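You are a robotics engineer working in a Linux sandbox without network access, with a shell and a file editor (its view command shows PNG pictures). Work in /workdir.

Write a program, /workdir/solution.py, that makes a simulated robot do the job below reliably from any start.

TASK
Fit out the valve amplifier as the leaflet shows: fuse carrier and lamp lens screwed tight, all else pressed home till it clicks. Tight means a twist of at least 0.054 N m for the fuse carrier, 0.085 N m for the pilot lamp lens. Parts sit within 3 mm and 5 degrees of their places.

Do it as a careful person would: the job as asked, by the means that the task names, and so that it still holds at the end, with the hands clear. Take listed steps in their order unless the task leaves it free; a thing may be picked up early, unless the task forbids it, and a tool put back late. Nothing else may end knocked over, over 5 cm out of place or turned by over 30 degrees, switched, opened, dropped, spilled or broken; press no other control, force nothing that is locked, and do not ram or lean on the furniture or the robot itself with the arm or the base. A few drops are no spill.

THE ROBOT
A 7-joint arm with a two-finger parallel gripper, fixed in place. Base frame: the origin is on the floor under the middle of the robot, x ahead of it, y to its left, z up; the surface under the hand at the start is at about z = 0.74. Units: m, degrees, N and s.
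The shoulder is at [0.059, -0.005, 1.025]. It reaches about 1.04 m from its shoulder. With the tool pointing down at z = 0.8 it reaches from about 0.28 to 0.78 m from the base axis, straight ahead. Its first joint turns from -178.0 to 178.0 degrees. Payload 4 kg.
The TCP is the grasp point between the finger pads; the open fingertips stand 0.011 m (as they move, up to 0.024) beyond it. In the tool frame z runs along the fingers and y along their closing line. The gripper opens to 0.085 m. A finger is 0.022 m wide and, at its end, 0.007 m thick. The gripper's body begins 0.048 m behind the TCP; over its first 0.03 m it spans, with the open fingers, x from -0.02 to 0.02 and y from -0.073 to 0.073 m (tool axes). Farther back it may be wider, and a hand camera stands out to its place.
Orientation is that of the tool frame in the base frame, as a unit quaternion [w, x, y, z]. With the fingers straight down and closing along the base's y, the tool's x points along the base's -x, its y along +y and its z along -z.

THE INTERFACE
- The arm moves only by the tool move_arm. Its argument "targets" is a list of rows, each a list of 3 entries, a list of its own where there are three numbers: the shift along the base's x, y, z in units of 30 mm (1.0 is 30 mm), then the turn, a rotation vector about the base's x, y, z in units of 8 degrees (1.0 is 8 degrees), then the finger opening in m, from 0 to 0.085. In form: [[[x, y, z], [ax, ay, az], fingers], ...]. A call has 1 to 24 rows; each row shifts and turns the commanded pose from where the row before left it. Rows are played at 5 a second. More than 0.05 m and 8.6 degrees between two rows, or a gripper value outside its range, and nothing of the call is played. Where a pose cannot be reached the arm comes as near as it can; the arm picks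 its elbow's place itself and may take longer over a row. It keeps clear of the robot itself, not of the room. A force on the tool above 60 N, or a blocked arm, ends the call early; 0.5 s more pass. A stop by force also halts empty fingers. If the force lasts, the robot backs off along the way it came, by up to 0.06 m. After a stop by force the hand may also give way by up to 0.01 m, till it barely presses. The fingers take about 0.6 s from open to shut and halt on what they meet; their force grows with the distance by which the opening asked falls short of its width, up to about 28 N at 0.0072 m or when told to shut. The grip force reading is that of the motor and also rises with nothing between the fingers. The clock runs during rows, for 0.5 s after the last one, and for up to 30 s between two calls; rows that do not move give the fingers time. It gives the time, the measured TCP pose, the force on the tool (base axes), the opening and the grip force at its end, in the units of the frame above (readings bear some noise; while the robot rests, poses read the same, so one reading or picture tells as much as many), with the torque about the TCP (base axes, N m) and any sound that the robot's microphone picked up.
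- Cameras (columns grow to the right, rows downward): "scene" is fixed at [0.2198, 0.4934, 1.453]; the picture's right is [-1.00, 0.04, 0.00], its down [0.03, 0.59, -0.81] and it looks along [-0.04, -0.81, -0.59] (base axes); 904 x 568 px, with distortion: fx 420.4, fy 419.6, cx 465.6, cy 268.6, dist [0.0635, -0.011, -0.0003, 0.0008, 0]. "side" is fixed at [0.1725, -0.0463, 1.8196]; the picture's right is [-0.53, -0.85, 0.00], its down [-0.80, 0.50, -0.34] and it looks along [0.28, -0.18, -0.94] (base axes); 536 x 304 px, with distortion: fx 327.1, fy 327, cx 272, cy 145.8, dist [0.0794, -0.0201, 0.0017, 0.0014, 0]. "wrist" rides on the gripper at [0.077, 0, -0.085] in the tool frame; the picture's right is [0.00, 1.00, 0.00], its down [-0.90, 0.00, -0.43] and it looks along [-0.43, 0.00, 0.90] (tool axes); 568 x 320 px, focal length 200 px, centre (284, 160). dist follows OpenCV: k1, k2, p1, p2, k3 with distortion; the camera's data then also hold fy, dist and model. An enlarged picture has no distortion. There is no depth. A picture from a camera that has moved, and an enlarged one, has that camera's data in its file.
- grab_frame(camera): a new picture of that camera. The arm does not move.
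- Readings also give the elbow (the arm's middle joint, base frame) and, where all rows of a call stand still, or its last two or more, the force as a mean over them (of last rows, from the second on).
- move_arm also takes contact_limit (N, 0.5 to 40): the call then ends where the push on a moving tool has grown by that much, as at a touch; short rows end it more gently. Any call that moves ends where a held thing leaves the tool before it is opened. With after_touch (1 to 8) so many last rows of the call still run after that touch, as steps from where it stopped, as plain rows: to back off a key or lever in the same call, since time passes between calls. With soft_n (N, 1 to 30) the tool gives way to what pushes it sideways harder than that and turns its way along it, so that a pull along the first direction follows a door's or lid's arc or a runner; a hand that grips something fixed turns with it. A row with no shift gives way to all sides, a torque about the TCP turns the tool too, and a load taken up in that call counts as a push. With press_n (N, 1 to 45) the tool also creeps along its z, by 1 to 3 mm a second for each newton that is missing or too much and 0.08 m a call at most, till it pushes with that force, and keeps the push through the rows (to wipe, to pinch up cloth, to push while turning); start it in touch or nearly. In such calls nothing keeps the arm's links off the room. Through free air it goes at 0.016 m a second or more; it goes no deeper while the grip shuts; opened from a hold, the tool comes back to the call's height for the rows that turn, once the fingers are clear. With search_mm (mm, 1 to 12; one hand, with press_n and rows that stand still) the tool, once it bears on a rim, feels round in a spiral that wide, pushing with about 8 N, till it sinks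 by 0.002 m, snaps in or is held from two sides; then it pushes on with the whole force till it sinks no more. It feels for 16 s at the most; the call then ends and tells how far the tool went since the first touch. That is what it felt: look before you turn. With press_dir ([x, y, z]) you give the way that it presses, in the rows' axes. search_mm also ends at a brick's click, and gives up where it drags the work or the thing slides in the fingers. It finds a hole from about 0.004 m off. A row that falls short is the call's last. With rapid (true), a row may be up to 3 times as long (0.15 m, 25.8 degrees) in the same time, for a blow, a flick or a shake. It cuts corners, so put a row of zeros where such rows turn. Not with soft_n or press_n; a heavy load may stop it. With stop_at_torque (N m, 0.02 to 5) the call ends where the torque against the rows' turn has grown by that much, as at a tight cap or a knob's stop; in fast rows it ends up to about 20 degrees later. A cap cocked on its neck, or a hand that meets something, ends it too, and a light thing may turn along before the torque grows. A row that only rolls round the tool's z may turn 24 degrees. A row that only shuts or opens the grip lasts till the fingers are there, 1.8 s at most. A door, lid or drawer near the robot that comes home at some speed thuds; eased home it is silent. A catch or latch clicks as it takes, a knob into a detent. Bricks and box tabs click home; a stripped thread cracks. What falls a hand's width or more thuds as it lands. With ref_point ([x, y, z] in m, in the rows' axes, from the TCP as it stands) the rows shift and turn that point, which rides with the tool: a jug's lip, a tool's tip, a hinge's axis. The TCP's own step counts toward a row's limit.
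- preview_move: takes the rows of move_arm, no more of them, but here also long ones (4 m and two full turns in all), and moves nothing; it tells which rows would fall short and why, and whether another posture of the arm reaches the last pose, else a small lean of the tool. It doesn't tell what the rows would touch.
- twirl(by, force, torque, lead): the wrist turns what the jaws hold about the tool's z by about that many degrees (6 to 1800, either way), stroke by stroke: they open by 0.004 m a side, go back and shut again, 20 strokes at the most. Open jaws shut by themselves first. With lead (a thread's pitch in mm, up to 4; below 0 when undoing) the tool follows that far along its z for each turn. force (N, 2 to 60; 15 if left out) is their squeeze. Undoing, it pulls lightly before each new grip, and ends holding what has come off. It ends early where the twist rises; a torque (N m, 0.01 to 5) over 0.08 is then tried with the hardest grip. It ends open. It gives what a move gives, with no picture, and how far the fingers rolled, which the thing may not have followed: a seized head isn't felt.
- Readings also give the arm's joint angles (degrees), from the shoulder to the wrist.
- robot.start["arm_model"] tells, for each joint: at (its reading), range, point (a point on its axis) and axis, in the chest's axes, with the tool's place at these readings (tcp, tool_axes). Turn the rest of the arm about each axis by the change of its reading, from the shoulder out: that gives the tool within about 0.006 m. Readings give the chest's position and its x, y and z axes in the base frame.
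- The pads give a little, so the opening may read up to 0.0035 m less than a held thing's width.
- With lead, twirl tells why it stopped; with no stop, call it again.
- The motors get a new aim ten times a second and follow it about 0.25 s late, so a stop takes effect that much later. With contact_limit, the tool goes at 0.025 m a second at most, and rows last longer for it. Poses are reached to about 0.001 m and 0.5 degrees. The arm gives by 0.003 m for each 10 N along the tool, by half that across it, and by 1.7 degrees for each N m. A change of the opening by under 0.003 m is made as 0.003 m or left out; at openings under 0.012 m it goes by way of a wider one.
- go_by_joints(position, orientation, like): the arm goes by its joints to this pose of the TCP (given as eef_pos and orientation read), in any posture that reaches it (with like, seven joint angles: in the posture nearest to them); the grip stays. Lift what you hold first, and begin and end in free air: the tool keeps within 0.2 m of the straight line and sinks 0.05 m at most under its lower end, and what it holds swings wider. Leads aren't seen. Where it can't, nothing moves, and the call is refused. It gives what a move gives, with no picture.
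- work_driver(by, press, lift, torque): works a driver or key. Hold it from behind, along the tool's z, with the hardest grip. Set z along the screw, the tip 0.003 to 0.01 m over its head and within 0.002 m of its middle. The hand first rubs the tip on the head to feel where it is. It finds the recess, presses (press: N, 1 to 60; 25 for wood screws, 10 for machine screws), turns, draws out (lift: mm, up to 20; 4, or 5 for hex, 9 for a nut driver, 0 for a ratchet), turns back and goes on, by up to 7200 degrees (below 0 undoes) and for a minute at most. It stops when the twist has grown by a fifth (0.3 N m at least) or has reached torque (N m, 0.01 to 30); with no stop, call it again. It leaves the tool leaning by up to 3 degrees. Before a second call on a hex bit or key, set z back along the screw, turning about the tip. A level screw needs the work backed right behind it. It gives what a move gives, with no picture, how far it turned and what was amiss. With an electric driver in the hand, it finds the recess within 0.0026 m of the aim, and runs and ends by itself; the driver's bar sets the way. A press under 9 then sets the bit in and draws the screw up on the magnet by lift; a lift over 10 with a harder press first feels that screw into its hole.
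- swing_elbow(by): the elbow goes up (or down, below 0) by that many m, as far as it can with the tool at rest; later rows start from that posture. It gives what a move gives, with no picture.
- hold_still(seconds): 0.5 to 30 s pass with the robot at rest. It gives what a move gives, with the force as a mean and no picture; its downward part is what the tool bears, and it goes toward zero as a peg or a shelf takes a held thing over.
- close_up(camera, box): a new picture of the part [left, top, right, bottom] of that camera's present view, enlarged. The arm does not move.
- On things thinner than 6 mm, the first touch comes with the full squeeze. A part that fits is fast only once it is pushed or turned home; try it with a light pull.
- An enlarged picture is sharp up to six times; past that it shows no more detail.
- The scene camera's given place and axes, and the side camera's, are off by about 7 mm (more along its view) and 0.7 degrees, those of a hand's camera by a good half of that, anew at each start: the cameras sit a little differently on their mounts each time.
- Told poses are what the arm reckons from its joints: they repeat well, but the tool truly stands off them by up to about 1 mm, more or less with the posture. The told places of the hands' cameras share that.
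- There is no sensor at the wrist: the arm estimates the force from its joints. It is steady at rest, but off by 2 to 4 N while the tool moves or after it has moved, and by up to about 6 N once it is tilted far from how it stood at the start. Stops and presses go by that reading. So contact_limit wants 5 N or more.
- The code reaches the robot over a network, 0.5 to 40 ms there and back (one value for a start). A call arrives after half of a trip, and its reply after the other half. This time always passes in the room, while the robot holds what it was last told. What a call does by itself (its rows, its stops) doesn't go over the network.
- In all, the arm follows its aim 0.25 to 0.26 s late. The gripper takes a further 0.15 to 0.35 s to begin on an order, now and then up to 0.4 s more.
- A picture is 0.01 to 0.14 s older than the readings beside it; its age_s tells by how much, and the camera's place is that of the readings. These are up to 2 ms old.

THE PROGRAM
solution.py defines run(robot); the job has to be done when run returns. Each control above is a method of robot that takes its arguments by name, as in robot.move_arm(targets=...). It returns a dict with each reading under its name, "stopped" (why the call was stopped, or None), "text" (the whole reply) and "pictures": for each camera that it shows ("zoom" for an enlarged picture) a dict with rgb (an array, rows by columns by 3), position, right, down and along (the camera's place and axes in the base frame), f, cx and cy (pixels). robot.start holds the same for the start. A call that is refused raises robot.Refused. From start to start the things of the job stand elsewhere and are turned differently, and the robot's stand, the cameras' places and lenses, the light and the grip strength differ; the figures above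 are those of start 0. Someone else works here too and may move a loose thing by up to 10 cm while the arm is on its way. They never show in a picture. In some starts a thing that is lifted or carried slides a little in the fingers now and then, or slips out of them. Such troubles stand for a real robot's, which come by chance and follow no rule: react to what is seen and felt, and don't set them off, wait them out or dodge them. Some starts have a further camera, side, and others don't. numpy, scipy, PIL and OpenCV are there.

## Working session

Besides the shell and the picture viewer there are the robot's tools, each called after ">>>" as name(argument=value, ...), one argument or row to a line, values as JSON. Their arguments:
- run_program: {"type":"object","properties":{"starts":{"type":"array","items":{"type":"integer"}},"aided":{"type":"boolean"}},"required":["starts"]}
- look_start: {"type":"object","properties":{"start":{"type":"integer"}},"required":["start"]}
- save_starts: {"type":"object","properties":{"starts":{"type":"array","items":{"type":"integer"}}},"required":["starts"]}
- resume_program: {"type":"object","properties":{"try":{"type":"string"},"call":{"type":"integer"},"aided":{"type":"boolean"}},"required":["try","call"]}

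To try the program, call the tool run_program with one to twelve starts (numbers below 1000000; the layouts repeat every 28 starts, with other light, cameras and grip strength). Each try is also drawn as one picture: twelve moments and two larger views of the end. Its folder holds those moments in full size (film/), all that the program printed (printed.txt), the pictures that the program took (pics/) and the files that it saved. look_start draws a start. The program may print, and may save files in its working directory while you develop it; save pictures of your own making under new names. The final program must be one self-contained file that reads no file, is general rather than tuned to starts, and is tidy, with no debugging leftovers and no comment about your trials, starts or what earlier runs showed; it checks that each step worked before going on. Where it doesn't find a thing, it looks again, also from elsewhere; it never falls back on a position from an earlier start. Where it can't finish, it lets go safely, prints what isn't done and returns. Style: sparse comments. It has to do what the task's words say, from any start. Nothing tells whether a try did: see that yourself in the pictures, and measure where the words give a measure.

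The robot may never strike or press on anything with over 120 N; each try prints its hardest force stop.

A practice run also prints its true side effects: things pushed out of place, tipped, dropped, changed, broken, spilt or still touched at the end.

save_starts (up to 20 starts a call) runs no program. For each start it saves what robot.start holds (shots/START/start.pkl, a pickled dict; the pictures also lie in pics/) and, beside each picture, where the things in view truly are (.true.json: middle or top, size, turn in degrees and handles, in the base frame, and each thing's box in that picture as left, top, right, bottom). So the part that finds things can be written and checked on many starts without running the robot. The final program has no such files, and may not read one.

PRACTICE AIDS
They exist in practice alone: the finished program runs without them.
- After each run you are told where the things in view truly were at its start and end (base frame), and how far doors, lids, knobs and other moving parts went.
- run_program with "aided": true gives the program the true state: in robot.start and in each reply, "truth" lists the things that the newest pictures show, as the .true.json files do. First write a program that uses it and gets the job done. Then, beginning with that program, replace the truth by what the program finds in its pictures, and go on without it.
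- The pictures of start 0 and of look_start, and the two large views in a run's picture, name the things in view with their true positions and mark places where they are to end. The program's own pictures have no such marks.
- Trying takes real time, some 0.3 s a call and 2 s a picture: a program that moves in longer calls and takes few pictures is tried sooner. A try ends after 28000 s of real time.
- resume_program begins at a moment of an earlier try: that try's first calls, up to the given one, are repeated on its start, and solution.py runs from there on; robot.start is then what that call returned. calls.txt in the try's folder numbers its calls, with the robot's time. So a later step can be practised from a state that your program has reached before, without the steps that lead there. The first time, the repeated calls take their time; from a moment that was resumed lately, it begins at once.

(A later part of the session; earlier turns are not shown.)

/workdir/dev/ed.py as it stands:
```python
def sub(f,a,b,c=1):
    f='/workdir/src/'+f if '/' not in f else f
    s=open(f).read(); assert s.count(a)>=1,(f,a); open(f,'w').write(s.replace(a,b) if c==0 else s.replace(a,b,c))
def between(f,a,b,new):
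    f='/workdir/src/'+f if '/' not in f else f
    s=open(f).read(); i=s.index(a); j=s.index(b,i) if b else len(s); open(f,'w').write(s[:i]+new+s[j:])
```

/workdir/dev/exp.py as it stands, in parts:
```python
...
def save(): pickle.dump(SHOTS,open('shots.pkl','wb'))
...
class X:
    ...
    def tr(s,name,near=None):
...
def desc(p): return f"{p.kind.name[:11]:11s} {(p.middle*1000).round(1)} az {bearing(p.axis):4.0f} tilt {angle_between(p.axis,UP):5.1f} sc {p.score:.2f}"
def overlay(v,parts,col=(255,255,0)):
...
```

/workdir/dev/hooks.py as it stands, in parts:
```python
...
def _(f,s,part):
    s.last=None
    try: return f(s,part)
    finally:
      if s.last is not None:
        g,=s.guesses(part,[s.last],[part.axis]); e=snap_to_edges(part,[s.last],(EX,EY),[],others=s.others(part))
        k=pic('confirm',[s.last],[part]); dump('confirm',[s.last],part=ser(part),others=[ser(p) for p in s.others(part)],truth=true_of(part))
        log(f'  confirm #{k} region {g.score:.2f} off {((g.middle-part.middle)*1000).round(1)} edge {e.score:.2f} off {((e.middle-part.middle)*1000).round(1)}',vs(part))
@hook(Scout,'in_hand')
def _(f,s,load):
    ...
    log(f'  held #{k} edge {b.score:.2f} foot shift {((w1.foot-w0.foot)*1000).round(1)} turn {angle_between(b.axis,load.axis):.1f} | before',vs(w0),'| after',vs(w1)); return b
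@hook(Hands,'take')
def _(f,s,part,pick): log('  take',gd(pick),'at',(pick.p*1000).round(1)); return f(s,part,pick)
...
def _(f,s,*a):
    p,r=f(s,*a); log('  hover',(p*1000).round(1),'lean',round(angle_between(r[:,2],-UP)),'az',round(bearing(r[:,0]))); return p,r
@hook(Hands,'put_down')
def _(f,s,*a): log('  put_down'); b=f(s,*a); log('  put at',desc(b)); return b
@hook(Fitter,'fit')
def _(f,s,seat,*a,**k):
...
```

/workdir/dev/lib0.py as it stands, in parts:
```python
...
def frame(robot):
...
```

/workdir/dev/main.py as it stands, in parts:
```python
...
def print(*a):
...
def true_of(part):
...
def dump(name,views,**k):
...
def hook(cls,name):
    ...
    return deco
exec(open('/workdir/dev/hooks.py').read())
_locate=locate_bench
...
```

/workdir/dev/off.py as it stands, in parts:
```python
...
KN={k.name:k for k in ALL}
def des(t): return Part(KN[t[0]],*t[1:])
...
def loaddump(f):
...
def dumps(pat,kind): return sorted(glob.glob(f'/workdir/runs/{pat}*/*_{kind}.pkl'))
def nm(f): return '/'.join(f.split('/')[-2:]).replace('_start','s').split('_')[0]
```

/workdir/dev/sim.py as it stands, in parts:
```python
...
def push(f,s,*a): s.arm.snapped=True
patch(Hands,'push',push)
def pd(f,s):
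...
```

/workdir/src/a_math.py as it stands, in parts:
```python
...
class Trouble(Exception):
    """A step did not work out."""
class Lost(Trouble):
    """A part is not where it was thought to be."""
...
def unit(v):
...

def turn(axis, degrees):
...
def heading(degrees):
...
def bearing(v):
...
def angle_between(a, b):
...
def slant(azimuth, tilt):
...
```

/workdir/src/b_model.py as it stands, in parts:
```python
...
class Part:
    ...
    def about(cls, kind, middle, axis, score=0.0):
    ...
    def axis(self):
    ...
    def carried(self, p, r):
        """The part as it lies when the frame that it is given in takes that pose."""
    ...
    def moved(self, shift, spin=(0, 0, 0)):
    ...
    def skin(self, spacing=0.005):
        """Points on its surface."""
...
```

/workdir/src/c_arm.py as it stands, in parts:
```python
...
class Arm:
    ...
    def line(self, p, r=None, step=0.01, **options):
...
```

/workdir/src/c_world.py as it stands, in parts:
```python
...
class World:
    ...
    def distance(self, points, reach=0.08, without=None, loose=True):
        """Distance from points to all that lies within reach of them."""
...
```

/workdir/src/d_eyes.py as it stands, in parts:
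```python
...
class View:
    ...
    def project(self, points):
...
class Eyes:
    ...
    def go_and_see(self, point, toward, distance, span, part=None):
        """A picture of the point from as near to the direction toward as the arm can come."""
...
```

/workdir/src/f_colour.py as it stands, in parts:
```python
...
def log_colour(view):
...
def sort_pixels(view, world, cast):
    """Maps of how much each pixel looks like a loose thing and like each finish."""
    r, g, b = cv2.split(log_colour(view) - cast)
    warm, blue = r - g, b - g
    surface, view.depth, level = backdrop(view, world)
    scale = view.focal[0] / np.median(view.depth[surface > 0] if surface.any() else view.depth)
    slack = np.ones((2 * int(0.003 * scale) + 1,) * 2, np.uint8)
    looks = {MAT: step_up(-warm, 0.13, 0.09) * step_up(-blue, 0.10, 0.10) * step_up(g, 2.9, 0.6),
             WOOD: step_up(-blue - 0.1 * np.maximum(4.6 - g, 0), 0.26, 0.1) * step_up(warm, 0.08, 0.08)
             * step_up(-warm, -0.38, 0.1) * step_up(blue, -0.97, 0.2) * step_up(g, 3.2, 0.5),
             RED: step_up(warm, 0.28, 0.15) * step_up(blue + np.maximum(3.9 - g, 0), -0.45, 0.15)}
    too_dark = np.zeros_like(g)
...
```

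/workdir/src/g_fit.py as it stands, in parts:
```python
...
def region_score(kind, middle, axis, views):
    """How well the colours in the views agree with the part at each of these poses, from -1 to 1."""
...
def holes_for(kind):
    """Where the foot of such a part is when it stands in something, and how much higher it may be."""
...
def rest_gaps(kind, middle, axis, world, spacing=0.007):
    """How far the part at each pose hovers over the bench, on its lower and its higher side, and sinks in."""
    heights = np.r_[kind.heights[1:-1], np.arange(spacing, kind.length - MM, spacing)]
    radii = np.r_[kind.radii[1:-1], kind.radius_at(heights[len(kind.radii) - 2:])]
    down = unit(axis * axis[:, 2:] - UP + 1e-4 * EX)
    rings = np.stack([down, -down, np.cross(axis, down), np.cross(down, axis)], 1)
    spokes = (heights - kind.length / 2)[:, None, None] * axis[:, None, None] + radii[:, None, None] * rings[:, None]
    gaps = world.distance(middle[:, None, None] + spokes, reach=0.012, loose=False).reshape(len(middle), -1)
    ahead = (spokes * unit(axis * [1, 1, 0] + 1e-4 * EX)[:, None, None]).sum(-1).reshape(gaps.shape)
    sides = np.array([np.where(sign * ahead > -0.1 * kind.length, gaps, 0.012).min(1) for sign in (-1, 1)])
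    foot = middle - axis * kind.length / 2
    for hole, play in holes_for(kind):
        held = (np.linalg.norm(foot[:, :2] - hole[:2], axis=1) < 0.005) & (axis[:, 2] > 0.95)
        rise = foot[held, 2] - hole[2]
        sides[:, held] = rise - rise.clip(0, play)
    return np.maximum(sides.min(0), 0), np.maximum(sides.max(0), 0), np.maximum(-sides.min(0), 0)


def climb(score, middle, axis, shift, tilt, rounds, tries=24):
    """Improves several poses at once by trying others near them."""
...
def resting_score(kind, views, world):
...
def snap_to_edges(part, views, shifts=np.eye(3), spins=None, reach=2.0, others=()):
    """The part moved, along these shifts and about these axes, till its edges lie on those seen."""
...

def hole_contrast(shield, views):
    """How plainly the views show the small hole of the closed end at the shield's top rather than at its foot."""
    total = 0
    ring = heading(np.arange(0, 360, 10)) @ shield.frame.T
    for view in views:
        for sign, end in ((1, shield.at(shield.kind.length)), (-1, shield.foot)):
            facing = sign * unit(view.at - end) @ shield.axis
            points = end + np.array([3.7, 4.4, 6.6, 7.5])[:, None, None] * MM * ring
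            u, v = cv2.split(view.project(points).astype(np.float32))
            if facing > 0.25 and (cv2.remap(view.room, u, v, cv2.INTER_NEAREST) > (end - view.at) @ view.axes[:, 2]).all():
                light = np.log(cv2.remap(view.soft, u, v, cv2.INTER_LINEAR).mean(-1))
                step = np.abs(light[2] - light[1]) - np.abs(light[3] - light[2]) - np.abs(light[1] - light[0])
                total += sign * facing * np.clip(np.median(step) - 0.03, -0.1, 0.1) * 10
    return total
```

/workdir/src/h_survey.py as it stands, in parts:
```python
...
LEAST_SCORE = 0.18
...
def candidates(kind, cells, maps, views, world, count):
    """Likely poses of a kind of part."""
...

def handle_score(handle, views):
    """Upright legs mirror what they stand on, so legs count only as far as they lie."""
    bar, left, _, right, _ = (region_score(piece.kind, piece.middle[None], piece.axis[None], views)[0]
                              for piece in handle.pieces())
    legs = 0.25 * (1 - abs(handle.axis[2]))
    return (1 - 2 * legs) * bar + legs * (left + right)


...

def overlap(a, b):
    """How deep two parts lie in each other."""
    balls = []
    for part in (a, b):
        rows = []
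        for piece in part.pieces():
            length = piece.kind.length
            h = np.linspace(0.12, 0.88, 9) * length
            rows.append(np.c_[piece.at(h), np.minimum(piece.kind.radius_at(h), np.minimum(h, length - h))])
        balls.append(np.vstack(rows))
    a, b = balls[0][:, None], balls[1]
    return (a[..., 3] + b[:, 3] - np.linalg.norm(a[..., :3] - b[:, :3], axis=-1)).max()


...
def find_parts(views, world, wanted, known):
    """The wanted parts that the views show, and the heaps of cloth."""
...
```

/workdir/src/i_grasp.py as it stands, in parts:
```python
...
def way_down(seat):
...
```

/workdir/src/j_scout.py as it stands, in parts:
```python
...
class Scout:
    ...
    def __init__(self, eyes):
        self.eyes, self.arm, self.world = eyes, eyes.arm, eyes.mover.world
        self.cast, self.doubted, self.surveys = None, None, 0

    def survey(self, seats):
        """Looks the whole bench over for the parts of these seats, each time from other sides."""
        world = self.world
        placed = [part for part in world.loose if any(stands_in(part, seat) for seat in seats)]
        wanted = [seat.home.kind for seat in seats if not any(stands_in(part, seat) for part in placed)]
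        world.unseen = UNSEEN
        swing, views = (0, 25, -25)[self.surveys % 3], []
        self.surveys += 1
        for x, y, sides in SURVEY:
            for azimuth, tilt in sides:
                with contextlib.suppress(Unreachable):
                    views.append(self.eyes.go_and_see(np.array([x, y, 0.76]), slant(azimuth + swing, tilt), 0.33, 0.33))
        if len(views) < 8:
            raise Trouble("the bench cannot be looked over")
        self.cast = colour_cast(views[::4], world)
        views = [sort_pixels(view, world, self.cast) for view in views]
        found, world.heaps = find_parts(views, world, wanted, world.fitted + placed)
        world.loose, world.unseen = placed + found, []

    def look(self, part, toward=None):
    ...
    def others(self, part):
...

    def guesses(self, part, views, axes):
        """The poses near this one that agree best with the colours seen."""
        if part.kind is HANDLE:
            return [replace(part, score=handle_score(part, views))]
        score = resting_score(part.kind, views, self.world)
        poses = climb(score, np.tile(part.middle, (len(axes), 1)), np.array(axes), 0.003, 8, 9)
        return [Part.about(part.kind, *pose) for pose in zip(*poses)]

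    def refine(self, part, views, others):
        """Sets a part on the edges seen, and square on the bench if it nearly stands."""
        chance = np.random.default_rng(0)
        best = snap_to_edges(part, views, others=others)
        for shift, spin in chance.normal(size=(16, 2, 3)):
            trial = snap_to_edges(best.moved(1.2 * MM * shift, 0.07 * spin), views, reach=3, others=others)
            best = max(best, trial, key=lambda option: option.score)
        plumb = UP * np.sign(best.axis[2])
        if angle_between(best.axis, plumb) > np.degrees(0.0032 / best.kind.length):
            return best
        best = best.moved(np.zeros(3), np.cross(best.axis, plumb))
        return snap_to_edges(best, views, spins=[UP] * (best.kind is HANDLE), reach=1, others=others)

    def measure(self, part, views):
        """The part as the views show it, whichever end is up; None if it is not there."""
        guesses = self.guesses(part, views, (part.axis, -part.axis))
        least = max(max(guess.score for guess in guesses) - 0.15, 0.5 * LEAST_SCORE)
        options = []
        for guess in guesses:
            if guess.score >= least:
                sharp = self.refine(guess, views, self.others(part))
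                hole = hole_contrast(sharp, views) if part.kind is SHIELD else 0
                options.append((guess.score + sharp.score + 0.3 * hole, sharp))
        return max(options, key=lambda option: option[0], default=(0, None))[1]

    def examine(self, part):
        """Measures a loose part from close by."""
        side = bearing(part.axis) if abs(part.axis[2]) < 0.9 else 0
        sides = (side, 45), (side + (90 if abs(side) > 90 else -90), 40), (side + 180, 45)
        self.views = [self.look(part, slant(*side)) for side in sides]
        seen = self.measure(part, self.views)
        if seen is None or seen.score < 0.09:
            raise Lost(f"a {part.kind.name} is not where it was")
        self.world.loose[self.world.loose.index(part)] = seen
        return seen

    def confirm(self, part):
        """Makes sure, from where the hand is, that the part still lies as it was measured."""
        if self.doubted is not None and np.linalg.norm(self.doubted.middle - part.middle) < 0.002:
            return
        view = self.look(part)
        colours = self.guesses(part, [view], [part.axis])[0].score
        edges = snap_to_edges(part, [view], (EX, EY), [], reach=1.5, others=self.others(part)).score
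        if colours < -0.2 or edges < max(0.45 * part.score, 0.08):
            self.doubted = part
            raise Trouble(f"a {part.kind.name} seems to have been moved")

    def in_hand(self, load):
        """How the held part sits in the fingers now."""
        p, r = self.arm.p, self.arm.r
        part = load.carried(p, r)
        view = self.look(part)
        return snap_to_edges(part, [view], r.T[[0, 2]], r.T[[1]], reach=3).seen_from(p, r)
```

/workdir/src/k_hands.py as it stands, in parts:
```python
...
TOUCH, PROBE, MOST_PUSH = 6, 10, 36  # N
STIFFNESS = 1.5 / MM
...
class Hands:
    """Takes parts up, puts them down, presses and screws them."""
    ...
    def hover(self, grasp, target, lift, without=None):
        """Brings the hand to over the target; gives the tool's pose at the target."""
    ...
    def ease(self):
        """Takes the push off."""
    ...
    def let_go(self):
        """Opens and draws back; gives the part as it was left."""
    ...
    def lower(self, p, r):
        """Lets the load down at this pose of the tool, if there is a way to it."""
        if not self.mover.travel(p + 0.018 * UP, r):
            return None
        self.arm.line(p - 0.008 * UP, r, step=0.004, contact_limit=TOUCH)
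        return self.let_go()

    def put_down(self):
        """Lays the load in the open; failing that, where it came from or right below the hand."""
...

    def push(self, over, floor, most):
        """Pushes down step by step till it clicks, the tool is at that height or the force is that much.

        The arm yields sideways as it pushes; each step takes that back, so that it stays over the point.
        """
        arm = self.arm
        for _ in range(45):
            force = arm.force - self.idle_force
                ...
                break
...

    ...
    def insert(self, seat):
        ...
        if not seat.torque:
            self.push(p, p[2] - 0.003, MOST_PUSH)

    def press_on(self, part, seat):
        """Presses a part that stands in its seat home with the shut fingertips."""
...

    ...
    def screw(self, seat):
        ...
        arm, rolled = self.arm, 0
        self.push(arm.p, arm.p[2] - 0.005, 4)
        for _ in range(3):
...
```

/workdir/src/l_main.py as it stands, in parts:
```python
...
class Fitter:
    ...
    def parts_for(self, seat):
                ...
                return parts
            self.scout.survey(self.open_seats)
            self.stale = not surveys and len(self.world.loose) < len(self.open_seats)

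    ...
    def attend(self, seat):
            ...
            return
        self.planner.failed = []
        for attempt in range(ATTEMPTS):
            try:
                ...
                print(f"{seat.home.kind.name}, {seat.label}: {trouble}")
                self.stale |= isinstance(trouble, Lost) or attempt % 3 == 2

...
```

```bash
cd /workdir; cat > /tmp/e.py <<'E'
exec(open('/workdir/dev/ed.py').read())
between('g_fit.py','def hole_contrast',None,'''def closed_on_top(shield, views):
    """How plainly the shield's closed end, a ring that mirrors the mat round a hole, is at its top and not its foot."""
    total = 0
    rings = np.array([4, 7, 9, 10.5])[:, None, None] * MM * heading(np.arange(0, 360, 10)) @ shield.frame.T
    for sign, end in ((1, shield.at(shield.kind.length)), (-1, shield.foot)):
        view = max(views, key=lambda view: sign * unit(view.at - end) @ shield.axis)
        u, v = cv2.split(view.project(end + rings).astype(np.float32))
        shown = cv2.remap(view.room, u, v, cv2.INTER_NEAREST) > (end + rings - view.at) @ view.axes[:, 2]
        if sign * unit(view.at - end) @ shield.axis > 0.2 and shown.mean() > 0.8:
            hole, *face = cv2.remap(view.colour, u, v, cv2.INTER_LINEAR)
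            step, face = np.median(face[0] - hole, 0), np.vstack(face)
            green = max(np.median(face[:, 1] - face[:, 0]) - 0.03, 0)
            closed = step.mean() + 3.5 * step.std() + 4 * green - 0.5 * face.mean(1).std() - 0.2
            total += sign * np.clip(closed, -0.3, 0.4)
    return total
''')
sub('f_colour.py','''    r, g, b = cv2.split(log_colour(view) - cast)
''','''    view.colour = log_colour(view) - cast
    r, g, b = cv2.split(view.colour)
''')
sub('g_fit.py','''    foot = middle - axis * kind.length / 2
    for hole, play in holes_for(kind):
        held = (np.linalg.norm(foot[:, :2] - hole[:2], axis=1) < 0.005) & (axis[:, 2] > 0.95)
        rise = foot[held, 2] - hole[2]
        sides[:, held] = rise - rise.clip(0, play)
''','''    low_end = middle - axis * np.sign(axis[:, 2:]) * kind.length / 2
    for hole, play in holes_for(kind):
        upright = (np.abs(axis[:, 2]) if play and kind is SMALL else axis[:, 2]) > 0.95
        held = upright & (np.linalg.norm(low_end[:, :2] - hole[:2], axis=1) < 0.005)
        rise = low_end[held, 2] - hole[2]
        sides[:, held] = rise - rise.clip(0, play)
''')
between('h_survey.py','def handle_score','def overlap','''def handle_scores(handles, views):
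    """Legs that stand mirror what they stand on, so they count only for a handle that lies."""
    pieces = zip(*[handle.pieces() for handle in handles])
    bar, left, _, right, _ = (region_score(same[0].kind, *map(np.array, zip(*[(p.middle, p.axis) for p in same])), views)
                              for same in pieces)
    return np.where([handle.axis[2] > 0.9 for handle in handles], bar, 0.4 * bar + 0.3 * (left + right))


def climb_handle(handle, views):
    """The pose near this one that agrees best with the colours seen; a standing handle is left as it is."""
    chance = np.random.default_rng(0)
    for scale in np.geomspace(1, 0.15, 20) if handle.axis[2] < 0.9 else [0]:
        moves = scale * chance.normal(size=(20, 2, 3)) * (chance.random((20, 2, 3)) < 0.4)
        options = [handle] + [handle.moved(0.007 * shift, 0.15 * spin) for shift, spin in moves]
        scores = handle_scores(options, views)
        handle = replace(options[scores.argmax()], score=scores.max())
    return handle


def handle_candidates(cells, maps, views, world):
    """Handles in their holes, and handles with their bar on a steel rod that lies somewhere."""
    handles = [part for part in HOLDERS + [seat.home for seat in SEATS] if part.kind is HANDLE]
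    lying = []
    for bar in candidates(BAR, cells, maps, views, world, 2):
        for up, along in itertools.product(heading(np.arange(0, 360, 10)) @ bar.frame.T, (-0.012, 0, 0.012)):
            foot = bar.middle + along * bar.axis - BAR_HEIGHT * up
            if bar.score > LEAST_SCORE and abs(up[2]) < 0.7:
                lying.append(Part(HANDLE, foot, np.c_[np.cross(bar.axis, up), bar.axis, up]))
    if lying:
        gaps = world.distance(np.array([handle.skin(0.02) for handle in lying]), reach=0.01, loose=False).min(1)
        scores = handle_scores(lying, views) - 20 * np.abs(gaps)
        handles += [lying[i] for i in np.argsort(-scores)[:8] if scores[i] > 0.5 * LEAST_SCORE]
    return [climb_handle(handle, views) for handle in handles]


''')
between('j_scout.py','    def guesses','    def refine','''    def guesses(self, part, views):
        """The poses near this one, one each way round, that agree best with the colours seen."""
        if part.kind is HANDLE:
            return [climb_handle(part, views)]
        score = resting_score(part.kind, views, self.world)
        for _ in range(2):
            middles = part.middle + np.tile([0, 4, -4], 2)[:, None] * MM * part.axis
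            poses = climb(score, middles, np.repeat([part.axis, -part.axis], 3, 0), 0.003, 8, 8)
            parts = [Part.about(part.kind, *pose) for pose in zip(*poses)]
            parts = [max(same, key=lambda option: option.score) for same in (parts[:3], parts[3:])]
            part = max(parts, key=lambda option: option.score)
        return parts

''')
between('j_scout.py','    def measure','    def examine','''    def measure(self, part, views):
        """The part as the views show it, whichever end is up; None if it is not there."""
        guesses = self.guesses(part, views)
        best = max(guess.score for guess in guesses)
        options = []
        for guess in guesses:
            if best > 0.5 * LEAST_SCORE and (guess.score > best - 0.2 or part.kind is SHIELD):
                sharp = self.refine(guess, views, self.others(part))
                ends = closed_on_top(sharp, views) if part.kind is SHIELD else 0
                options.append((guess.score + 2 * sharp.score + 0.7 * ends, sharp))
        return max(options, key=lambda option: option[0], default=(0, None))[1]

''')
sub('j_scout.py','colours = self.guesses(part, [view], [part.axis])[0].score','colours = max(guess.score for guess in self.guesses(part, [view]))')
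E
python3 /tmp/e.py
cat > dev/t27.py <<'E'
exec(open('/workdir/dev/off.py').read())
WRONG={'017s0/057','017s3/052','017s5/060','017s8/061','017s4/051','017s4/054','017s4/055','017s4/058','017s4/060','017s4/061'}
import re
k,n=int(sys.argv[2]),int(sys.argv[3])
for f in dumps(sys.argv[1],'examine')[k::n]:
    D=pickle.load(open(f,'rb'))
    if len(sys.argv)>4 and not re.search(sys.argv[4],D['part'][0]): continue
    num=int(f.split('/')[-1][:3]); line=[l for l in open(os.path.dirname(f)+'/log.txt') if f'examine #{num} ' in l][0]
    m=re.search(r'az +(-?\d+) tilt +([\d.]+)',line); was=slant(float(m[1]),float(m[2]))*(-1 if nm(f) in WRONG else 1)
    D=loaddump(f); S,P,V=D['S'],D['P'],D['V']; t0=time.time(); rows=[]
    for g in S.guesses(P,V):
        sh=S.refine(g,V,S.others(P)); e=closed_on_top(sh,V) if P.kind is SHIELD else 0
        rows.append((sh.axis@was>0,g.score,sh.score,e,sh))
    rows.sort(key=lambda r:-r[0]); a=rows[0]; tr=D.get('truth')
    s=f"{nm(f):10s} {P.kind.name[:11]:11s} t{angle_between(a[4].axis,UP):4.0f} {'LOST' if 'LOST' in line else ''} reg {a[1]:.2f} edge {a[2]:.2f} end {a[3]:.2f}"
    if len(rows)>1: b=rows[1]; s+=f" | d reg {a[1]-b[1]:.2f} edge {a[2]-b[2]:.2f} end {a[3]-b[3]:.2f} M {a[1]-b[1]+2*(a[2]-b[2])+0.7*(a[3]-b[3]):.2f}"
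    if tr: s+=f" err {np.linalg.norm(a[4].middle-tr['c'])*1000:.1f}"
    print(s,flush=True)
E
export OMP_NUM_THREADS=1 OPENBLAS_NUM_THREADS=1; time (python3 dev/t27.py 017 0 2 > tmp/p0.txt & python3 dev/t27.py 017 1 2 > tmp/p1.txt; wait); cat tmp/p[01].txt | wc -l;  cat tmp/p[01].txt | awk '{for(i=1;i<=NF;i++) if($i=="M") m=$(i+1); if(m<0.3 || /LOST/) print}' | sort -k2
```

```text
0Traceback (most recent call last):
  File "/workdir/dev/t27.py", line 14, in <module>
    rows.sort(key=lambda r:-r[0]); a=rows[0]; tr=D.get('truth')
    ~~~~~~~~~^^^^^^^^^^^^^^^^^^^^
  File "/workdir/dev/t27.py", line 14, in <lambda>
    rows.sort(key=lambda r:-r[0]); a=rows[0]; tr=D.get('truth')
                           ^^^^^
TypeError: The numpy boolean negative, the `-` operator, is not supported, use the `~` operator or the logical_not function instead.
Traceback (most recent call last):
  File "/workdir/dev/t27.py", line 14, in <module>
    rows.sort(key=lambda r:-r[0]); a=rows[0]; tr=D.get('truth')
    ~~~~~~~~~^^^^^^^^^^^^^^^^^^^^
  File "/workdir/dev/t27.py", line 14, in <lambda>
    rows.sort(key=lambda r:-r[0]); a=rows[0]; tr=D.get('truth')
                           ^^^^^
TypeError: The numpy boolean negative, the `-` operator, is not supported, use the `~` operator or the logical_not function instead.

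real	0m2.597s
user	0m4.200s
sys	0m0.212s
```

```bash
cd /workdir; sed -i 's/key=lambda r:-r\[0\]/key=lambda r:not r[0]/' dev/t27.py; export OMP_NUM_THREADS=1 OPENBLAS_NUM_THREADS=1; time (python3 dev/t27.py 017 0 2 > tmp/p0.txt & python3 dev/t27.py 017 1 2 > tmp/p1.txt; wait); cat tmp/p[01].txt | wc -l;  cat tmp/p[01].txt | awk '{m=9; for(i=1;i<=NF;i++) if($i=="M") m=$(i+1); if(m<0.3 || /LOST/ || ($(NF-1)=="err" && $NF>2.6 && $NF<30)) print}' | sort -k2
```

```text
245
017s5/034  cream knob  t  24 LOST reg -0.71 edge 0.07 end 0.00 | d reg 0.01 edge 0.04 end 0.00 M 0.08
017s4/017  cream knob  t  53 LOST reg -0.72 edge 0.07 end 0.00 | d reg -0.00 edge 0.05 end 0.00 M 0.09
017s6/085  handle      t 180 LOST reg -0.00 edge 0.09 end 0.00
017s6/100  handle      t 180 LOST reg -0.19 edge 0.08 end 0.00
017s6/094  handle      t 180 LOST reg 0.02 edge 0.12 end 0.00
017s0/001  pilot bulb  t   0  reg 0.37 edge 0.27 end 0.00 | d reg 0.14 edge 0.06 end 0.00 M 0.27 err 1.1
017s4/001  pilot bulb  t   0  reg 0.45 edge 0.21 end 0.00 | d reg 0.16 edge 0.05 end 0.00 M 0.25 err 0.8
017s8/001  pilot bulb  t   0  reg 0.45 edge 0.25 end 0.00 | d reg 0.18 edge 0.04 end 0.00 M 0.25 err 1.8
017s3/002  pilot bulb  t   0  reg 0.45 edge 0.27 end 0.00 | d reg 0.18 edge 0.03 end 0.00 M 0.24 err 1.2
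017s6/001  pilot bulb  t   0  reg 0.47 edge 0.24 end 0.00 | d reg 0.16 edge 0.06 end 0.00 M 0.29 err 1.3
017s5/078  power valve t  92  reg 0.63 edge 0.16 end 0.00 | d reg 0.13 edge 0.07 end 0.00 M 0.26 err 0.9
017s6/047  small valve t   0  reg 0.59 edge 0.35 end 0.00 | d reg 0.19 edge 0.05 end 0.00 M 0.29 err 1.0
017s6/045  small valve t  13 LOST reg -0.20 edge 0.09 end 0.00 | d reg -0.24 edge 0.02 end 0.00 M -0.21
017s6/055  small valve t  89  reg 0.40 edge 0.25 end 0.00 | d reg -0.10 edge 0.06 end 0.00 M 0.03 err 0.8
017s4/051  small valve t  90  reg 0.62 edge 0.20 end 0.00 | d reg 0.06 edge 0.03 end 0.00 M 0.13 err 1.4
017s4/060  small valve t 174  reg 0.30 edge 0.17 end 0.00 | d reg -0.09 edge -0.01 end 0.00 M -0.11 err 2.0
017s4/061  small valve t 174  reg 0.33 edge 0.16 end 0.00 | d reg -0.07 edge -0.00 end 0.00 M -0.08 err 1.6
017s4/055  small valve t 175  reg 0.29 edge 0.15 end 0.00 | d reg -0.04 edge -0.01 end 0.00 M -0.06 err 0.9
017s4/058  small valve t 176  reg 0.28 edge 0.15 end 0.00 | d reg -0.07 edge 0.00 end 0.00 M -0.07 err 1.2
017s4/054  small valve t 176  reg 0.28 edge 0.16 end 0.00 | d reg -0.04 edge 0.00 end 0.00 M -0.04 err 1.9
017s7/054  valve shiel t  56 LOST reg -0.11 edge 0.10 end -0.30 | d reg 0.06 edge 0.01 end -0.60 M -0.35
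017s0/057  valve shiel t 110  reg 0.55 edge 0.50 end -0.08 | d reg 0.04 edge 0.08 end 0.02 M 0.21 err 1.8
017s12/031 black knob  t   0  reg 0.67 edge 0.26 end 0.00 | d reg 0.35 edge 0.16 end 0.00 M 0.66 err 3.1
017s12/027 black knob  t   0  reg 0.80 edge 0.21 end 0.00 | d reg 0.39 edge 0.14 end 0.00 M 0.66 err 4.1
017s12/023 black knob  t   0  reg 0.80 edge 0.24 end 0.00 | d reg 0.37 edge 0.11 end 0.00 M 0.59 err 2.7
017s12/010 fuse carrie t   0  reg 0.67 edge 0.30 end 0.00 | d reg 0.50 edge 0.22 end 0.00 M 0.93 err 3.5
017s12/005 fuse carrie t  91  reg 0.67 edge 0.25 end 0.00 | d reg 0.60 edge 0.14 end 0.00 M 0.89 err 5.5
017s12/016 lamp lens   t   0  reg 1.11 edge 0.36 end 0.00 | d reg 0.95 edge 0.26 end 0.00 M 1.47 err 3.3
017s12/013 lamp lens   t  90  reg 0.69 edge 0.37 end 0.00 | d reg 0.74 edge 0.27 end 0.00 M 1.29 err 3.0
017s11/002 pilot bulb  t   0  reg 0.41 edge 0.22 end 0.00 | d reg 0.16 edge 0.03 end 0.00 M 0.23 err 2.3
017s12/001 pilot bulb  t   0  reg 0.49 edge 0.22 end 0.00 | d reg 0.21 edge -0.00 end 0.00 M 0.20 err 3.3
017s12/069 power valve t   0  reg 0.58 edge 0.20 end 0.00 | d reg 0.33 edge 0.12 end 0.00 M 0.57 err 3.7
017s12/065 rectifier   t  86  reg 0.55 edge 0.23 end 0.00 | d reg 0.72 edge 0.17 end 0.00 M 1.07 err 3.2
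017s12/043 small valve t   0  reg 0.64 edge 0.30 end 0.00 | d reg 0.25 edge 0.05 end 0.00 M 0.35 err 2.8
real	6m9.596s
user	11m54.835s
sys	0m0.663s
```

```bash
cd /workdir; cat > dev/t28.py <<'E'
exec(open('/workdir/dev/off.py').read())
WRONG={'017s4/051','017s4/054','017s4/055','017s4/058','017s4/060','017s4/061'}
import re
def tex(valve,views):
    out=[]
    for heights in(np.arange(1,5.6,0.5)*MM,valve.kind.length-np.arange(1,5.6,0.5)*MM):
        row=[]
        for view in views:
            across=unit(np.cross(valve.axis,view.at-valve.middle))
            pts=valve.at(heights)[:,None]+np.arange(-5.5,5.6,0.25)[:,None]*MM*across
            u,v=cv2.split(view.project(pts).astype(np.float32))
            shown=cv2.remap(view.room,u,v,cv2.INTER_NEAREST)>(pts-view.at)@view.axes[:,2]
            prof=cv2.remap(view.colour,u,v,cv2.INTER_LINEAR).mean((0,2))
            row.append(np.median(np.abs(prof[4:]+prof[:-4]-2*prof[2:-2])) if shown.mean()>0.6 else np.nan)
        out.append(row)
    return np.array(out)
import os
C='/workdir/tmp/small.pkl'; cache=pickle.load(open(C,'rb')) if os.path.exists(C) else {}
for f in dumps('01[4-7]','examine'):
    D=pickle.load(open(f,'rb'))
    if D['part'][0]!='small valve': continue
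    num=int(f.split('/')[-1][:3]); line=[l for l in open(os.path.dirname(f)+'/log.txt') if f'examine #{num} ' in l][0]
    if 'LOST' in line: continue
    m=re.search(r'az +(-?\d+) tilt +([\d.]+)',line); was=slant(float(m[1]),float(m[2]))*(-1 if nm(f) in WRONG else 1)
    D=loaddump(f); S,P,V=D['S'],D['P'],D['V']
    if f not in cache: cache[f]=[(lambda p:(p.kind.name,p.foot,p.frame,p.score))(S.refine(g,V,S.others(P))) for g in S.guesses(P,V)]
    ps=sorted([des(t) for t in cache[f]],key=lambda p:-p.axis@was); np.set_printoptions(precision=2,suppress=True,linewidth=200)
    print(nm(f),f'{angle_between(ps[0].axis,UP):3.0f}',*[(tex(p,V)*100).round().ravel() for p in ps],flush=True)
pickle.dump(cache,open(C,'wb'))
E
python3 dev/t28.py | sed 's/nan/ -/g; s/\. / /g; s/\.\]/]/g; s/  */ /g'
```

```text
015s10/050 0 [ - - - 5 4 4] [ 9 5 7 - - -]
015s10/054 0 [ - - - 4 3 7] [ 7 4 10 - - -]
015s10/058 0 [ - - - 3 4 10] [ 7 5 12 - - -]
016s6/041 0 [ - - - 4 4 6] [12 6 11 - - -]
016s6/045 0 [ - - - 4 2 12] [ 4 4 8 - - -]
016s6/049 0 [ - - - 3 4 11] [ 3 5 13 - - -]
017s0/037 0 [ - - - 4 3 12] [ 9 4 13 - - -]
017s0/041 0 [ - - - 3 3 11] [ 3 3 11 - - -]
017s0/045 0 [ - - - 4 3 11] [ 4 3 12 - - -]
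017s11/038 0 [ - - 1 5 4 9] [ 8 6 15 - - -]
017s11/042 0 [ - 1 1 3 4 9] [10 7 8 - - -]
017s11/046 0 [ - - 1 3 4 11] [ 4 4 11 - - 1]
017s12/039 0 [ - - - 5 5 8] [ 8 7 9 - - -]
017s12/043 0 [ - 1 2 4 3 6] [13 8 10 - - -]
017s12/047 0 [ - 2 4 3 3 4] [ 9 7 12 - - -]
017s13/041 0 [ - - - 4 3 12] [ 4 3 12 - - -]
017s13/045 0 [ - - - 2 3 13] [ 3 4 11 - - -]
017s13/049 0 [ - - 5 3 3 15] [ 3 3 12 - - -]
017s3/036 0 [ - - - 4 3 11] [ 3 3 12 - - -]
017s3/040 0 [ - - - 4 5 11] [11 7 8 - - -]
017s3/044 0 [ - - - 3 3 10] [ 3 3 10 - - -]
017s4/040 0 [ - - - 4 4 8] [ 4 4 10 - - -]
017s4/044 0 [ - - - 3 3 12] [ 4 3 12 - - -]
017s4/048 0 [ - - - 4 3 15] [ 3 2 13 - - 2]
017s4/051 90 [ 1 43 27 2 1 1] [ 3 1 2 3 39 17]
017s4/054 176 [20 - 13 8 2 5] [ 4 1 7 19 - 17]
017s4/055 175 [15 - 15 5 1 8] [ 8 1 5 21 - 11]
017s4/058 176 [16 - 23 6 1 6] [ 7 1 5 15 - 23]
017s4/060 174 [12 - 21 9 3 4] [ 9 2 4 21 - 16]
017s4/061 174 [16 - 16 7 3 4] [ 4 3 5 25 - 10]
017s5/040 0 [ - - - 5 5 10] [ 6 4 12 - - -]
017s5/044 0 [ - - - 4 4 14] [1 4 2 2 1 3]
017s5/048 0 [ - - - 4 3 7] [ 5 5 7 - - -]
017s6/042 0 [ - - - 5 4 11] [ 4 4 11 - - -]
017s6/047 0 [ - - - 4 3 9] [ 4 3 10 - - -]
017s6/051 0 [ - - - 3 4 12] [ 4 4 17 - - -]
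017s6/055 89 [ 2 3 32 2 2 3] [ 2 3 2 3 1 32]
017s7/036 0 [ - - - 3 2 9] [ 4 2 7 - - -]
017s7/040 0 [ - - - 3 3 11] [ 5 3 12 - - -]
017s7/044 0 [ - - - 4 3 10] [ 4 3 11 - - -]
017s8/039 0 [ - - - 5 4 12] [ 4 5 9 - - -]
017s8/043 0 [ - - - 4 3 14] [ 3 3 13 - - -]
017s8/047 0 [ - - - 5 3 7] [ 4 4 7 - - -]
```

```bash
cd /workdir; cat > /tmp/e.py <<'E'
exec(open('/workdir/dev/ed.py').read())
between('g_fit.py','def closed_on_top',None,'''def colours_at(view, points):
    """The log colours that the view shows at a grid of points; None where the bench hides them."""
    u, v = cv2.split(view.project(points).astype(np.float32))
    shown = cv2.remap(view.room, u, v, cv2.INTER_NEAREST) > (points - view.at) @ view.axes[:, 2]
    return cv2.remap(view.colour, u, v, cv2.INTER_LINEAR) if shown.mean() > 0.7 else None


def closed_on_top(shield, views):
    """How plainly the closed end, a ring that mirrors the mat round a hole, is at the top and not at the foot."""
    total = 0
    rings = np.array([4, 7, 9, 10.5])[:, None, None] * MM * heading(np.arange(0, 360, 10)) @ shield.frame.T
    for sign, end in ((1, shield.at(shield.kind.length)), (-1, shield.foot)):
        view = max(views, key=lambda view: sign * unit(view.at - end) @ shield.axis)
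        colours = colours_at(view, end + rings)
        if sign * unit(view.at - end) @ shield.axis > 0.2 and colours is not None:
            step, face = np.median(colours[1] - colours[0], 0), np.vstack(colours[1:])
            green = max(np.median(face[:, 1] - face[:, 0]) - 0.03, 0)
            closed = step.mean() + 3.5 * step.std() + 4 * green - 0.5 * face.mean(1).std() - 0.2
            total += sign * 0.7 * np.clip(closed, -0.3, 0.4)
    return total


def pins_at_foot(valve, views):
    """How plainly the fine stripes of the pins are at the foot and not at the top."""
    total, heights = 0, np.arange(1, 5.6, 0.5) * MM
    for sign, end in ((1, valve.at(heights)), (-1, valve.at(valve.kind.length - heights))):
        stripes = []
        for view in views:
            across = np.arange(-5.5, 5.6, 0.25)[:, None] * MM * unit(np.cross(valve.axis, view.at - valve.middle))
            colours = colours_at(view, end[:, None] + across)
            if colours is not None:
                light = colours.mean((0, 2))
                stripes.append(np.median(np.abs(light[4:] + light[:-4] - 2 * light[2:-2])))
        if stripes:
            total += sign * 2 * np.clip(np.mean(stripes) - 0.09, -0.05, 0.1)
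    return total


END_TESTS = {SHIELD: closed_on_top, SMALL: pins_at_foot}
''')
between('j_scout.py','    def measure','    def in_hand','''    def measure(self, part, views):
        """The part as the views show it, whichever end is up; None if it is not there."""
        guesses = self.guesses(part, views)
        best, test = max(guess.score for guess in guesses), END_TESTS.get(part.kind)
        options = []
        for guess in guesses:
            if best > 0.5 * LEAST_SCORE and (test or guess.score > best - 0.2):
                sharp = self.refine(guess, views, self.others(part))
                options.append((guess.score + 2 * sharp.score + (test(sharp, views) if test else 0), sharp))
        return max(options, key=lambda option: option[0], default=(0, None))[1]

    def examine(self, part):
        """Measures a loose part from close by."""
        side = self.swing + (bearing(part.axis) if abs(part.axis[2]) < 0.9 else 0)
        sides = (side, 45), (side + (90 if abs(side) > 90 else -90), 40), (side + 180, 45)
        seen = self.measure(part, [self.look(part, slant(*side)) for side in sides])
        if seen is None or seen.score < 0.09:
            raise Lost(f"a {part.kind.name} is not where it was")
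        self.world.loose[self.world.loose.index(part)] = seen
        return seen

    def confirm(self, part):
        """Makes sure, from where the hand is, that the part still lies as it was measured."""
        if self.doubted is not None and np.linalg.norm(self.doubted.middle - part.middle) < 0.002:
            return
        view = self.look(part)
        colours = max(guess.score for guess in self.guesses(part, [view], rounds=1))
        edges = snap_to_edges(part, [view], (EX, EY), [], reach=1.5, others=self.others(part)).score
        if colours < -0.2 or edges < max(0.45 * part.score, 0.08):
            self.doubted = part
            raise Trouble(f"a {part.kind.name} seems to have been moved")

''')
between('j_scout.py','    def in_hand',None,'')
sub('j_scout.py','def guesses(self, part, views):','def guesses(self, part, views, rounds=2):')
sub('j_scout.py','for _ in range(2):\n            middles','for _ in range(rounds):\n            middles')
sub('j_scout.py','''        self.cast, self.doubted, self.surveys = None, None, 0
''','''        self.cast, self.doubted, self.swing = None, None, 0

    def change_sides(self):
        """Later looks are from other sides than the last ones."""
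        self.swing = {0: 25, 25: -25, -25: 0}[self.swing]
''')
sub('j_scout.py','''for the parts of these seats, each time from other sides."""''','''for the parts of these seats."""''')
sub('j_scout.py','''        swing, views = (0, 25, -25)[self.surveys % 3], []
        self.surveys += 1
''','''        views = []
''')
sub('j_scout.py','''                with contextlib.suppress(Unreachable):
                    views.append(self.eyes.go_and_see(np.array([x, y, 0.76]), slant(azimuth + swing, tilt), 0.33, 0.33))
''','''                toward = slant(azimuth + self.swing, tilt)
                with contextlib.suppress(Unreachable):
                    views.append(self.eyes.go_and_see(np.array([x, y, 0.76]), toward, 0.33, 0.33))
''')
sub('l_main.py','''            self.scout.survey(self.open_seats)
''','''            if surveys:
                self.scout.change_sides()
            self.scout.survey(self.open_seats)
''')
sub('l_main.py','''        self.planner.failed = []
''','''        self.planner.failed, self.scout.swing = [], 0
''')
sub('l_main.py','''                self.stale |= isinstance''','''                self.scout.change_sides()
                self.stale |= isinstance''')

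between('k_hands.py','    def push','    def press_on','''    def push(self, p, most):
        """Pushes down step by step till it clicks, the force is that much or the tool is well past the point.

        The arm yields sideways as it pushes; each step takes that back, so that it stays over the point.
        """
        arm = self.arm
        for _ in range(45):
            force = arm.force - self.idle_force
            if arm.snapped or arm.p[2] < p[2] - 0.003 or force[2] > most:
                break
            drift = (arm.p - p - force / STIFFNESS) * [1, 1, 0] * (force[2] > 2)
            arm.play([(-0.5 * drift.clip(-0.003, 0.003) - 2 * MM * UP, np.zeros(3)), STILL])

    def feel_round(self):
        """Feels round on a rim for the hole; tells whether the load seems to have found it."""
        arm, before = self.arm, self.arm.p[2]
        self.ease()
        ended = arm.play([STILL] * 4, press_n=PROBE, press_dir=(-UP).tolist(), search_mm=6)
        if not ended:  # only a stop brings the commanded pose back to the measured one
            arm.play([(-0.005 * UP, np.zeros(3))] * 6, contact_limit=TOUCH)
        return "bears again" in (ended or "") or arm.p[2] < before - 1.2 * MM

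    def insert(self, seat):
        """Sets the load into its seat and, unless it is to be screwed, presses it home."""
        arm = self.arm
        p, r = self.hover(self.grasp, seat.home, way_down(seat))
        mouth = p[2] + 0.6 * (seat.rim - seat.home.foot[2]) + 1.3 * MM
        arm.line(p - MM * UP, r, step=0.005, contact_limit=TOUCH, rest=0)
        touched = arm.p[2]
        self.push(p, PROBE)
        entered = arm.p[2] < max(touched - MM, mouth)
        for searched in (False, True):
            if entered and not seat.torque:
                self.push(p, MOST_PUSH)
            if arm.snapped or arm.p[2] < (mouth if seat.torque else p[2] + 0.003):
                return
            if not searched:
                entered = self.feel_round()
                if seat.home.kind.length < 0.05:
                    p = np.r_[arm.p[:2], p[2]]
        self.ease()
        arm.line(np.r_[arm.p[:2], max(p[2], arm.p[2] - 0.005)] + way_down(seat), step=0.008)
        raise Trouble("it does not find its way in")

''')
sub('k_hands.py','self.push(p, p[2] - 0.003, MOST_PUSH)','self.push(p, MOST_PUSH)')
sub('k_hands.py','self.push(arm.p, arm.p[2] - 0.005, 4)','self.push(arm.p - 2 * MM * UP, 4)')
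sub('k_hands.py','''        return self.let_go()

    def put_down''','''        return self.let_fall()

    def let_fall(self):
        """Lets go of a part that touches the ground; a slanting one then comes to lie."""
        part = self.let_go()
        slope = np.arcsin(part.axis[2].clip(-1, 1))
        if 0.15 < abs(slope) < 1.1:
            skin = part.skin()
            pivot = skin[skin[:, 2].argmin()]
            r = turn(np.cross(UP, part.axis), np.degrees(slope))
            part = part.carried(pivot - r @ pivot, r)
            part = self.world.loose[-1] = part.moved((pivot[2] - part.skin()[:, 2].min()) * UP)
        return part

    def put_down''')
sub('k_hands.py','''step=0.004, contact_limit=TOUCH)
        return self.let_go()
''','''step=0.004, contact_limit=TOUCH)
        return self.let_fall()
''')
h='/workdir/dev/hooks.py'
between(h,"@hook(Scout,'in_hand')","@hook(Hands,'take')",'''@hook(Scout,'measure')
def _(f,s,part,views): s.views=views; return f(s,part,views)
''')
sub(h,"g,=s.guesses(part,[s.last],[part.axis])","g=max(s.guesses(part,[s.last],1),key=lambda g:g.score)")
sub(h,"round(bearing(r[:,0]))); return p,r","""round(bearing(r[:,0])))
    if s.arm.load is not None:
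        w=s.held; v=s.scout.look(w); k=pic('held',[v],[w]); dump('held',[v],part=ser(w),truth=true_of(w)); log(f'  held #{k} | before',vs(w),'|')
    return p,r""")
E
python3 /tmp/e.py; sed -i "s/^patch(Hands,'push',push)/patch(Hands,'push',push)/; s/def guesses.*//" dev/sim.py; sed -i 's/e=closed_on_top(sh,V) if P.kind is SHIELD else 0/e=END_TESTS[P.kind](sh,V) if P.kind in END_TESTS else 0/; s/+0.7\*(a\[3\]-b\[3\])/+(a[3]-b[3])/' dev/t27.py; cat dev/t20.py; export OMP_NUM_THREADS=1; (python3 dev/t27.py 017 0 2 small > tmp/p0.txt & python3 dev/t27.py 017 1 2 small > tmp/p1.txt; wait); cat tmp/p[01].txt | awk '{m=9; for(i=1;i<=NF;i++) if($i=="M") m=$(i+1); if(m<0.45 || /LOST/) print}' | sort -k2
```

```text
exec(open('/workdir/dev/off.py').read())
for f in sys.argv[1:]:
    D=loaddump(f); W=D['S'].world; W.fitted=[des(t) for t in D['fitted']]
    found,heaps=find_parts(D['V'],W,[KN[k] for k in D['wanted']],W.fitted); print(f,len(found),len(D['wanted']))
    for p in sorted(found,key=lambda p:ALL.index(p.kind)):
        if p.kind in (FUSE,BLACK_KNOB) or len(sys.argv)==2: print('  ',desc(p))
017s8/039  small valve t   0  reg 0.59 edge 0.33 end 0.04 | d reg 0.21 edge 0.06 end 0.10 M 0.42 err 1.7
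017s6/047  small valve t   0  reg 0.59 edge 0.35 end 0.07 | d reg 0.19 edge 0.05 end 0.14 M 0.43 err 1.0
017s4/044  small valve t   0  reg 0.62 edge 0.31 end 0.05 | d reg 0.26 edge 0.03 end 0.11 M 0.44 err 2.2
017s0/037  small valve t   0  reg 0.63 edge 0.35 end 0.05 | d reg 0.22 edge 0.07 end 0.06 M 0.42 err 1.1
017s5/040  small valve t   0  reg 0.66 edge 0.31 end 0.05 | d reg 0.20 edge 0.05 end 0.08 M 0.39 err 0.8
017s6/045  small valve t  13 LOST reg -0.20 edge 0.09 end 0.00 | d reg -0.24 edge 0.02 end 0.00 M -0.21
017s6/055  small valve t  89  reg 0.40 edge 0.25 end 0.17 | d reg -0.10 edge 0.06 end 0.33 M 0.36 err 0.8
017s4/060  small valve t 174  reg 0.30 edge 0.17 end 0.23 | d reg -0.09 edge -0.01 end 0.50 M 0.39 err 2.0
017s4/061  small valve t 174  reg 0.33 edge 0.16 end 0.22 | d reg -0.07 edge -0.00 end 0.49 M 0.42 err 1.6
017s4/055  small valve t 175  reg 0.29 edge 0.15 end 0.21 | d reg -0.04 edge -0.01 end 0.43 M 0.37 err 0.9
017s11/038 small valve t   0  reg 0.58 edge 0.29 end 0.06 | d reg 0.23 edge 0.06 end 0.05 M 0.40 err 1.1
017s12/039 small valve t   0  reg 0.63 edge 0.29 end 0.07 | d reg 0.23 edge 0.04 end 0.08 M 0.39 err 2.3
017s12/043 small valve t   0  reg 0.64 edge 0.30 end 0.09 | d reg 0.25 edge 0.05 end 0.07 M 0.42 err 2.8
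017s12/047 small valve t   0  reg 0.68 edge 0.28 end 0.00 | d reg 0.30 edge 0.04 end -0.01 M 0.38 err 2.4
```

```bash
cd /workdir; ls runs/017_start6/*survey.pkl; time python3 - <<'E'
exec(open('/workdir/dev/off.py').read())
H=None
for f in dumps('017_start6','survey')[2:]:
    D=loaddump(f); W=D['S'].world; W.fitted=[des(t) for t in D['fitted']]; t0=time.time()
    found,heaps=find_parts(D['V'],W,[KN[k] for k in D['wanted']],W.fitted); print(nm(f),len(found),len(D['wanted']),round(time.time()-t0))
    for p in found:
        print('  ',desc(p))
        if p.axis[2]<0.9: H=p
ims=[]
put=Part(HANDLE,np.zeros(3),turn(UP,-90)@turn(EY,72.1)); put=put.moved(np.array([50.1,-230.4,747.9])*MM-put.middle)
class A: pass
h=Hands.__new__(Hands); h.world=A(); h.world.loose=[put]; h.let_go=lambda:put; fallen=h.let_fall(); print('fallen',desc(fallen))
for k in(85,88,94):
    D=loaddump(f'runs/017_start6/{k:03d}_examine.pkl'); S=D['S']; S.world.loose=[]
    for st in(H,fallen):
        t0=time.time(); p=S.measure(st,D['V']); print(k,desc(p),round(time.time()-t0,1))
    ims.append(np.hstack([overlay(v,[p]) for v in D['V']]))
Image.fromarray(np.vstack(ims[:2])).resize((1400,526)).save('tmp/a.png')
E
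```

```text
runs/017_start6/046_survey.pkl
runs/017_start6/086_survey.pkl
runs/017_start6/089_survey.pkl
runs/017_start6/095_survey.pkl
runs/017_start6/098_survey.pkl
runs/017_start6/101_survey.pkl
017s6/089 2 2 6
   handle      [310.  20. 792.] az    0 tilt   0.0 sc 0.45
   handle      [  51.8 -226.4  746.4] az  -90 tilt  88.8 sc 0.47
017s6/095 1 1 8
   handle      [  52.2 -226.7  746.6] az  -90 tilt  89.7 sc 0.47
017s6/098 1 1 7
   handle      [  52.4 -226.6  745.7] az  -90 tilt  89.1 sc 0.53
017s6/101 1 1 4
   handle      [  51.5 -226.5  746.4] az  -91 tilt  89.0 sc 0.41
fallen handle      [  50.1 -233.2  739.9] az  -90 tilt  90.0 sc 0.00
85 handle      [  51.7 -226.3  744.1] az  -91 tilt  89.2 sc 0.23 2.1
85 handle      [  51.7 -226.2  744.1] az  -90 tilt  89.3 sc 0.23 1.9
88 handle      [  52.2 -226.3  745.8] az  -90 tilt  90.2 sc 0.27 1.8
88 handle      [  52.2 -226.3  745.8] az  -90 tilt  90.2 sc 0.27 1.9
94 handle      [  52.2 -226.2  745.4] az  -90 tilt  89.9 sc 0.25 1.8
94 handle      [  52.2 -226.2  745.4] az  -90 tilt  89.9 sc 0.25 1.8
real	0m41.785s
user	0m59.466s
sys	0m1.980s
```

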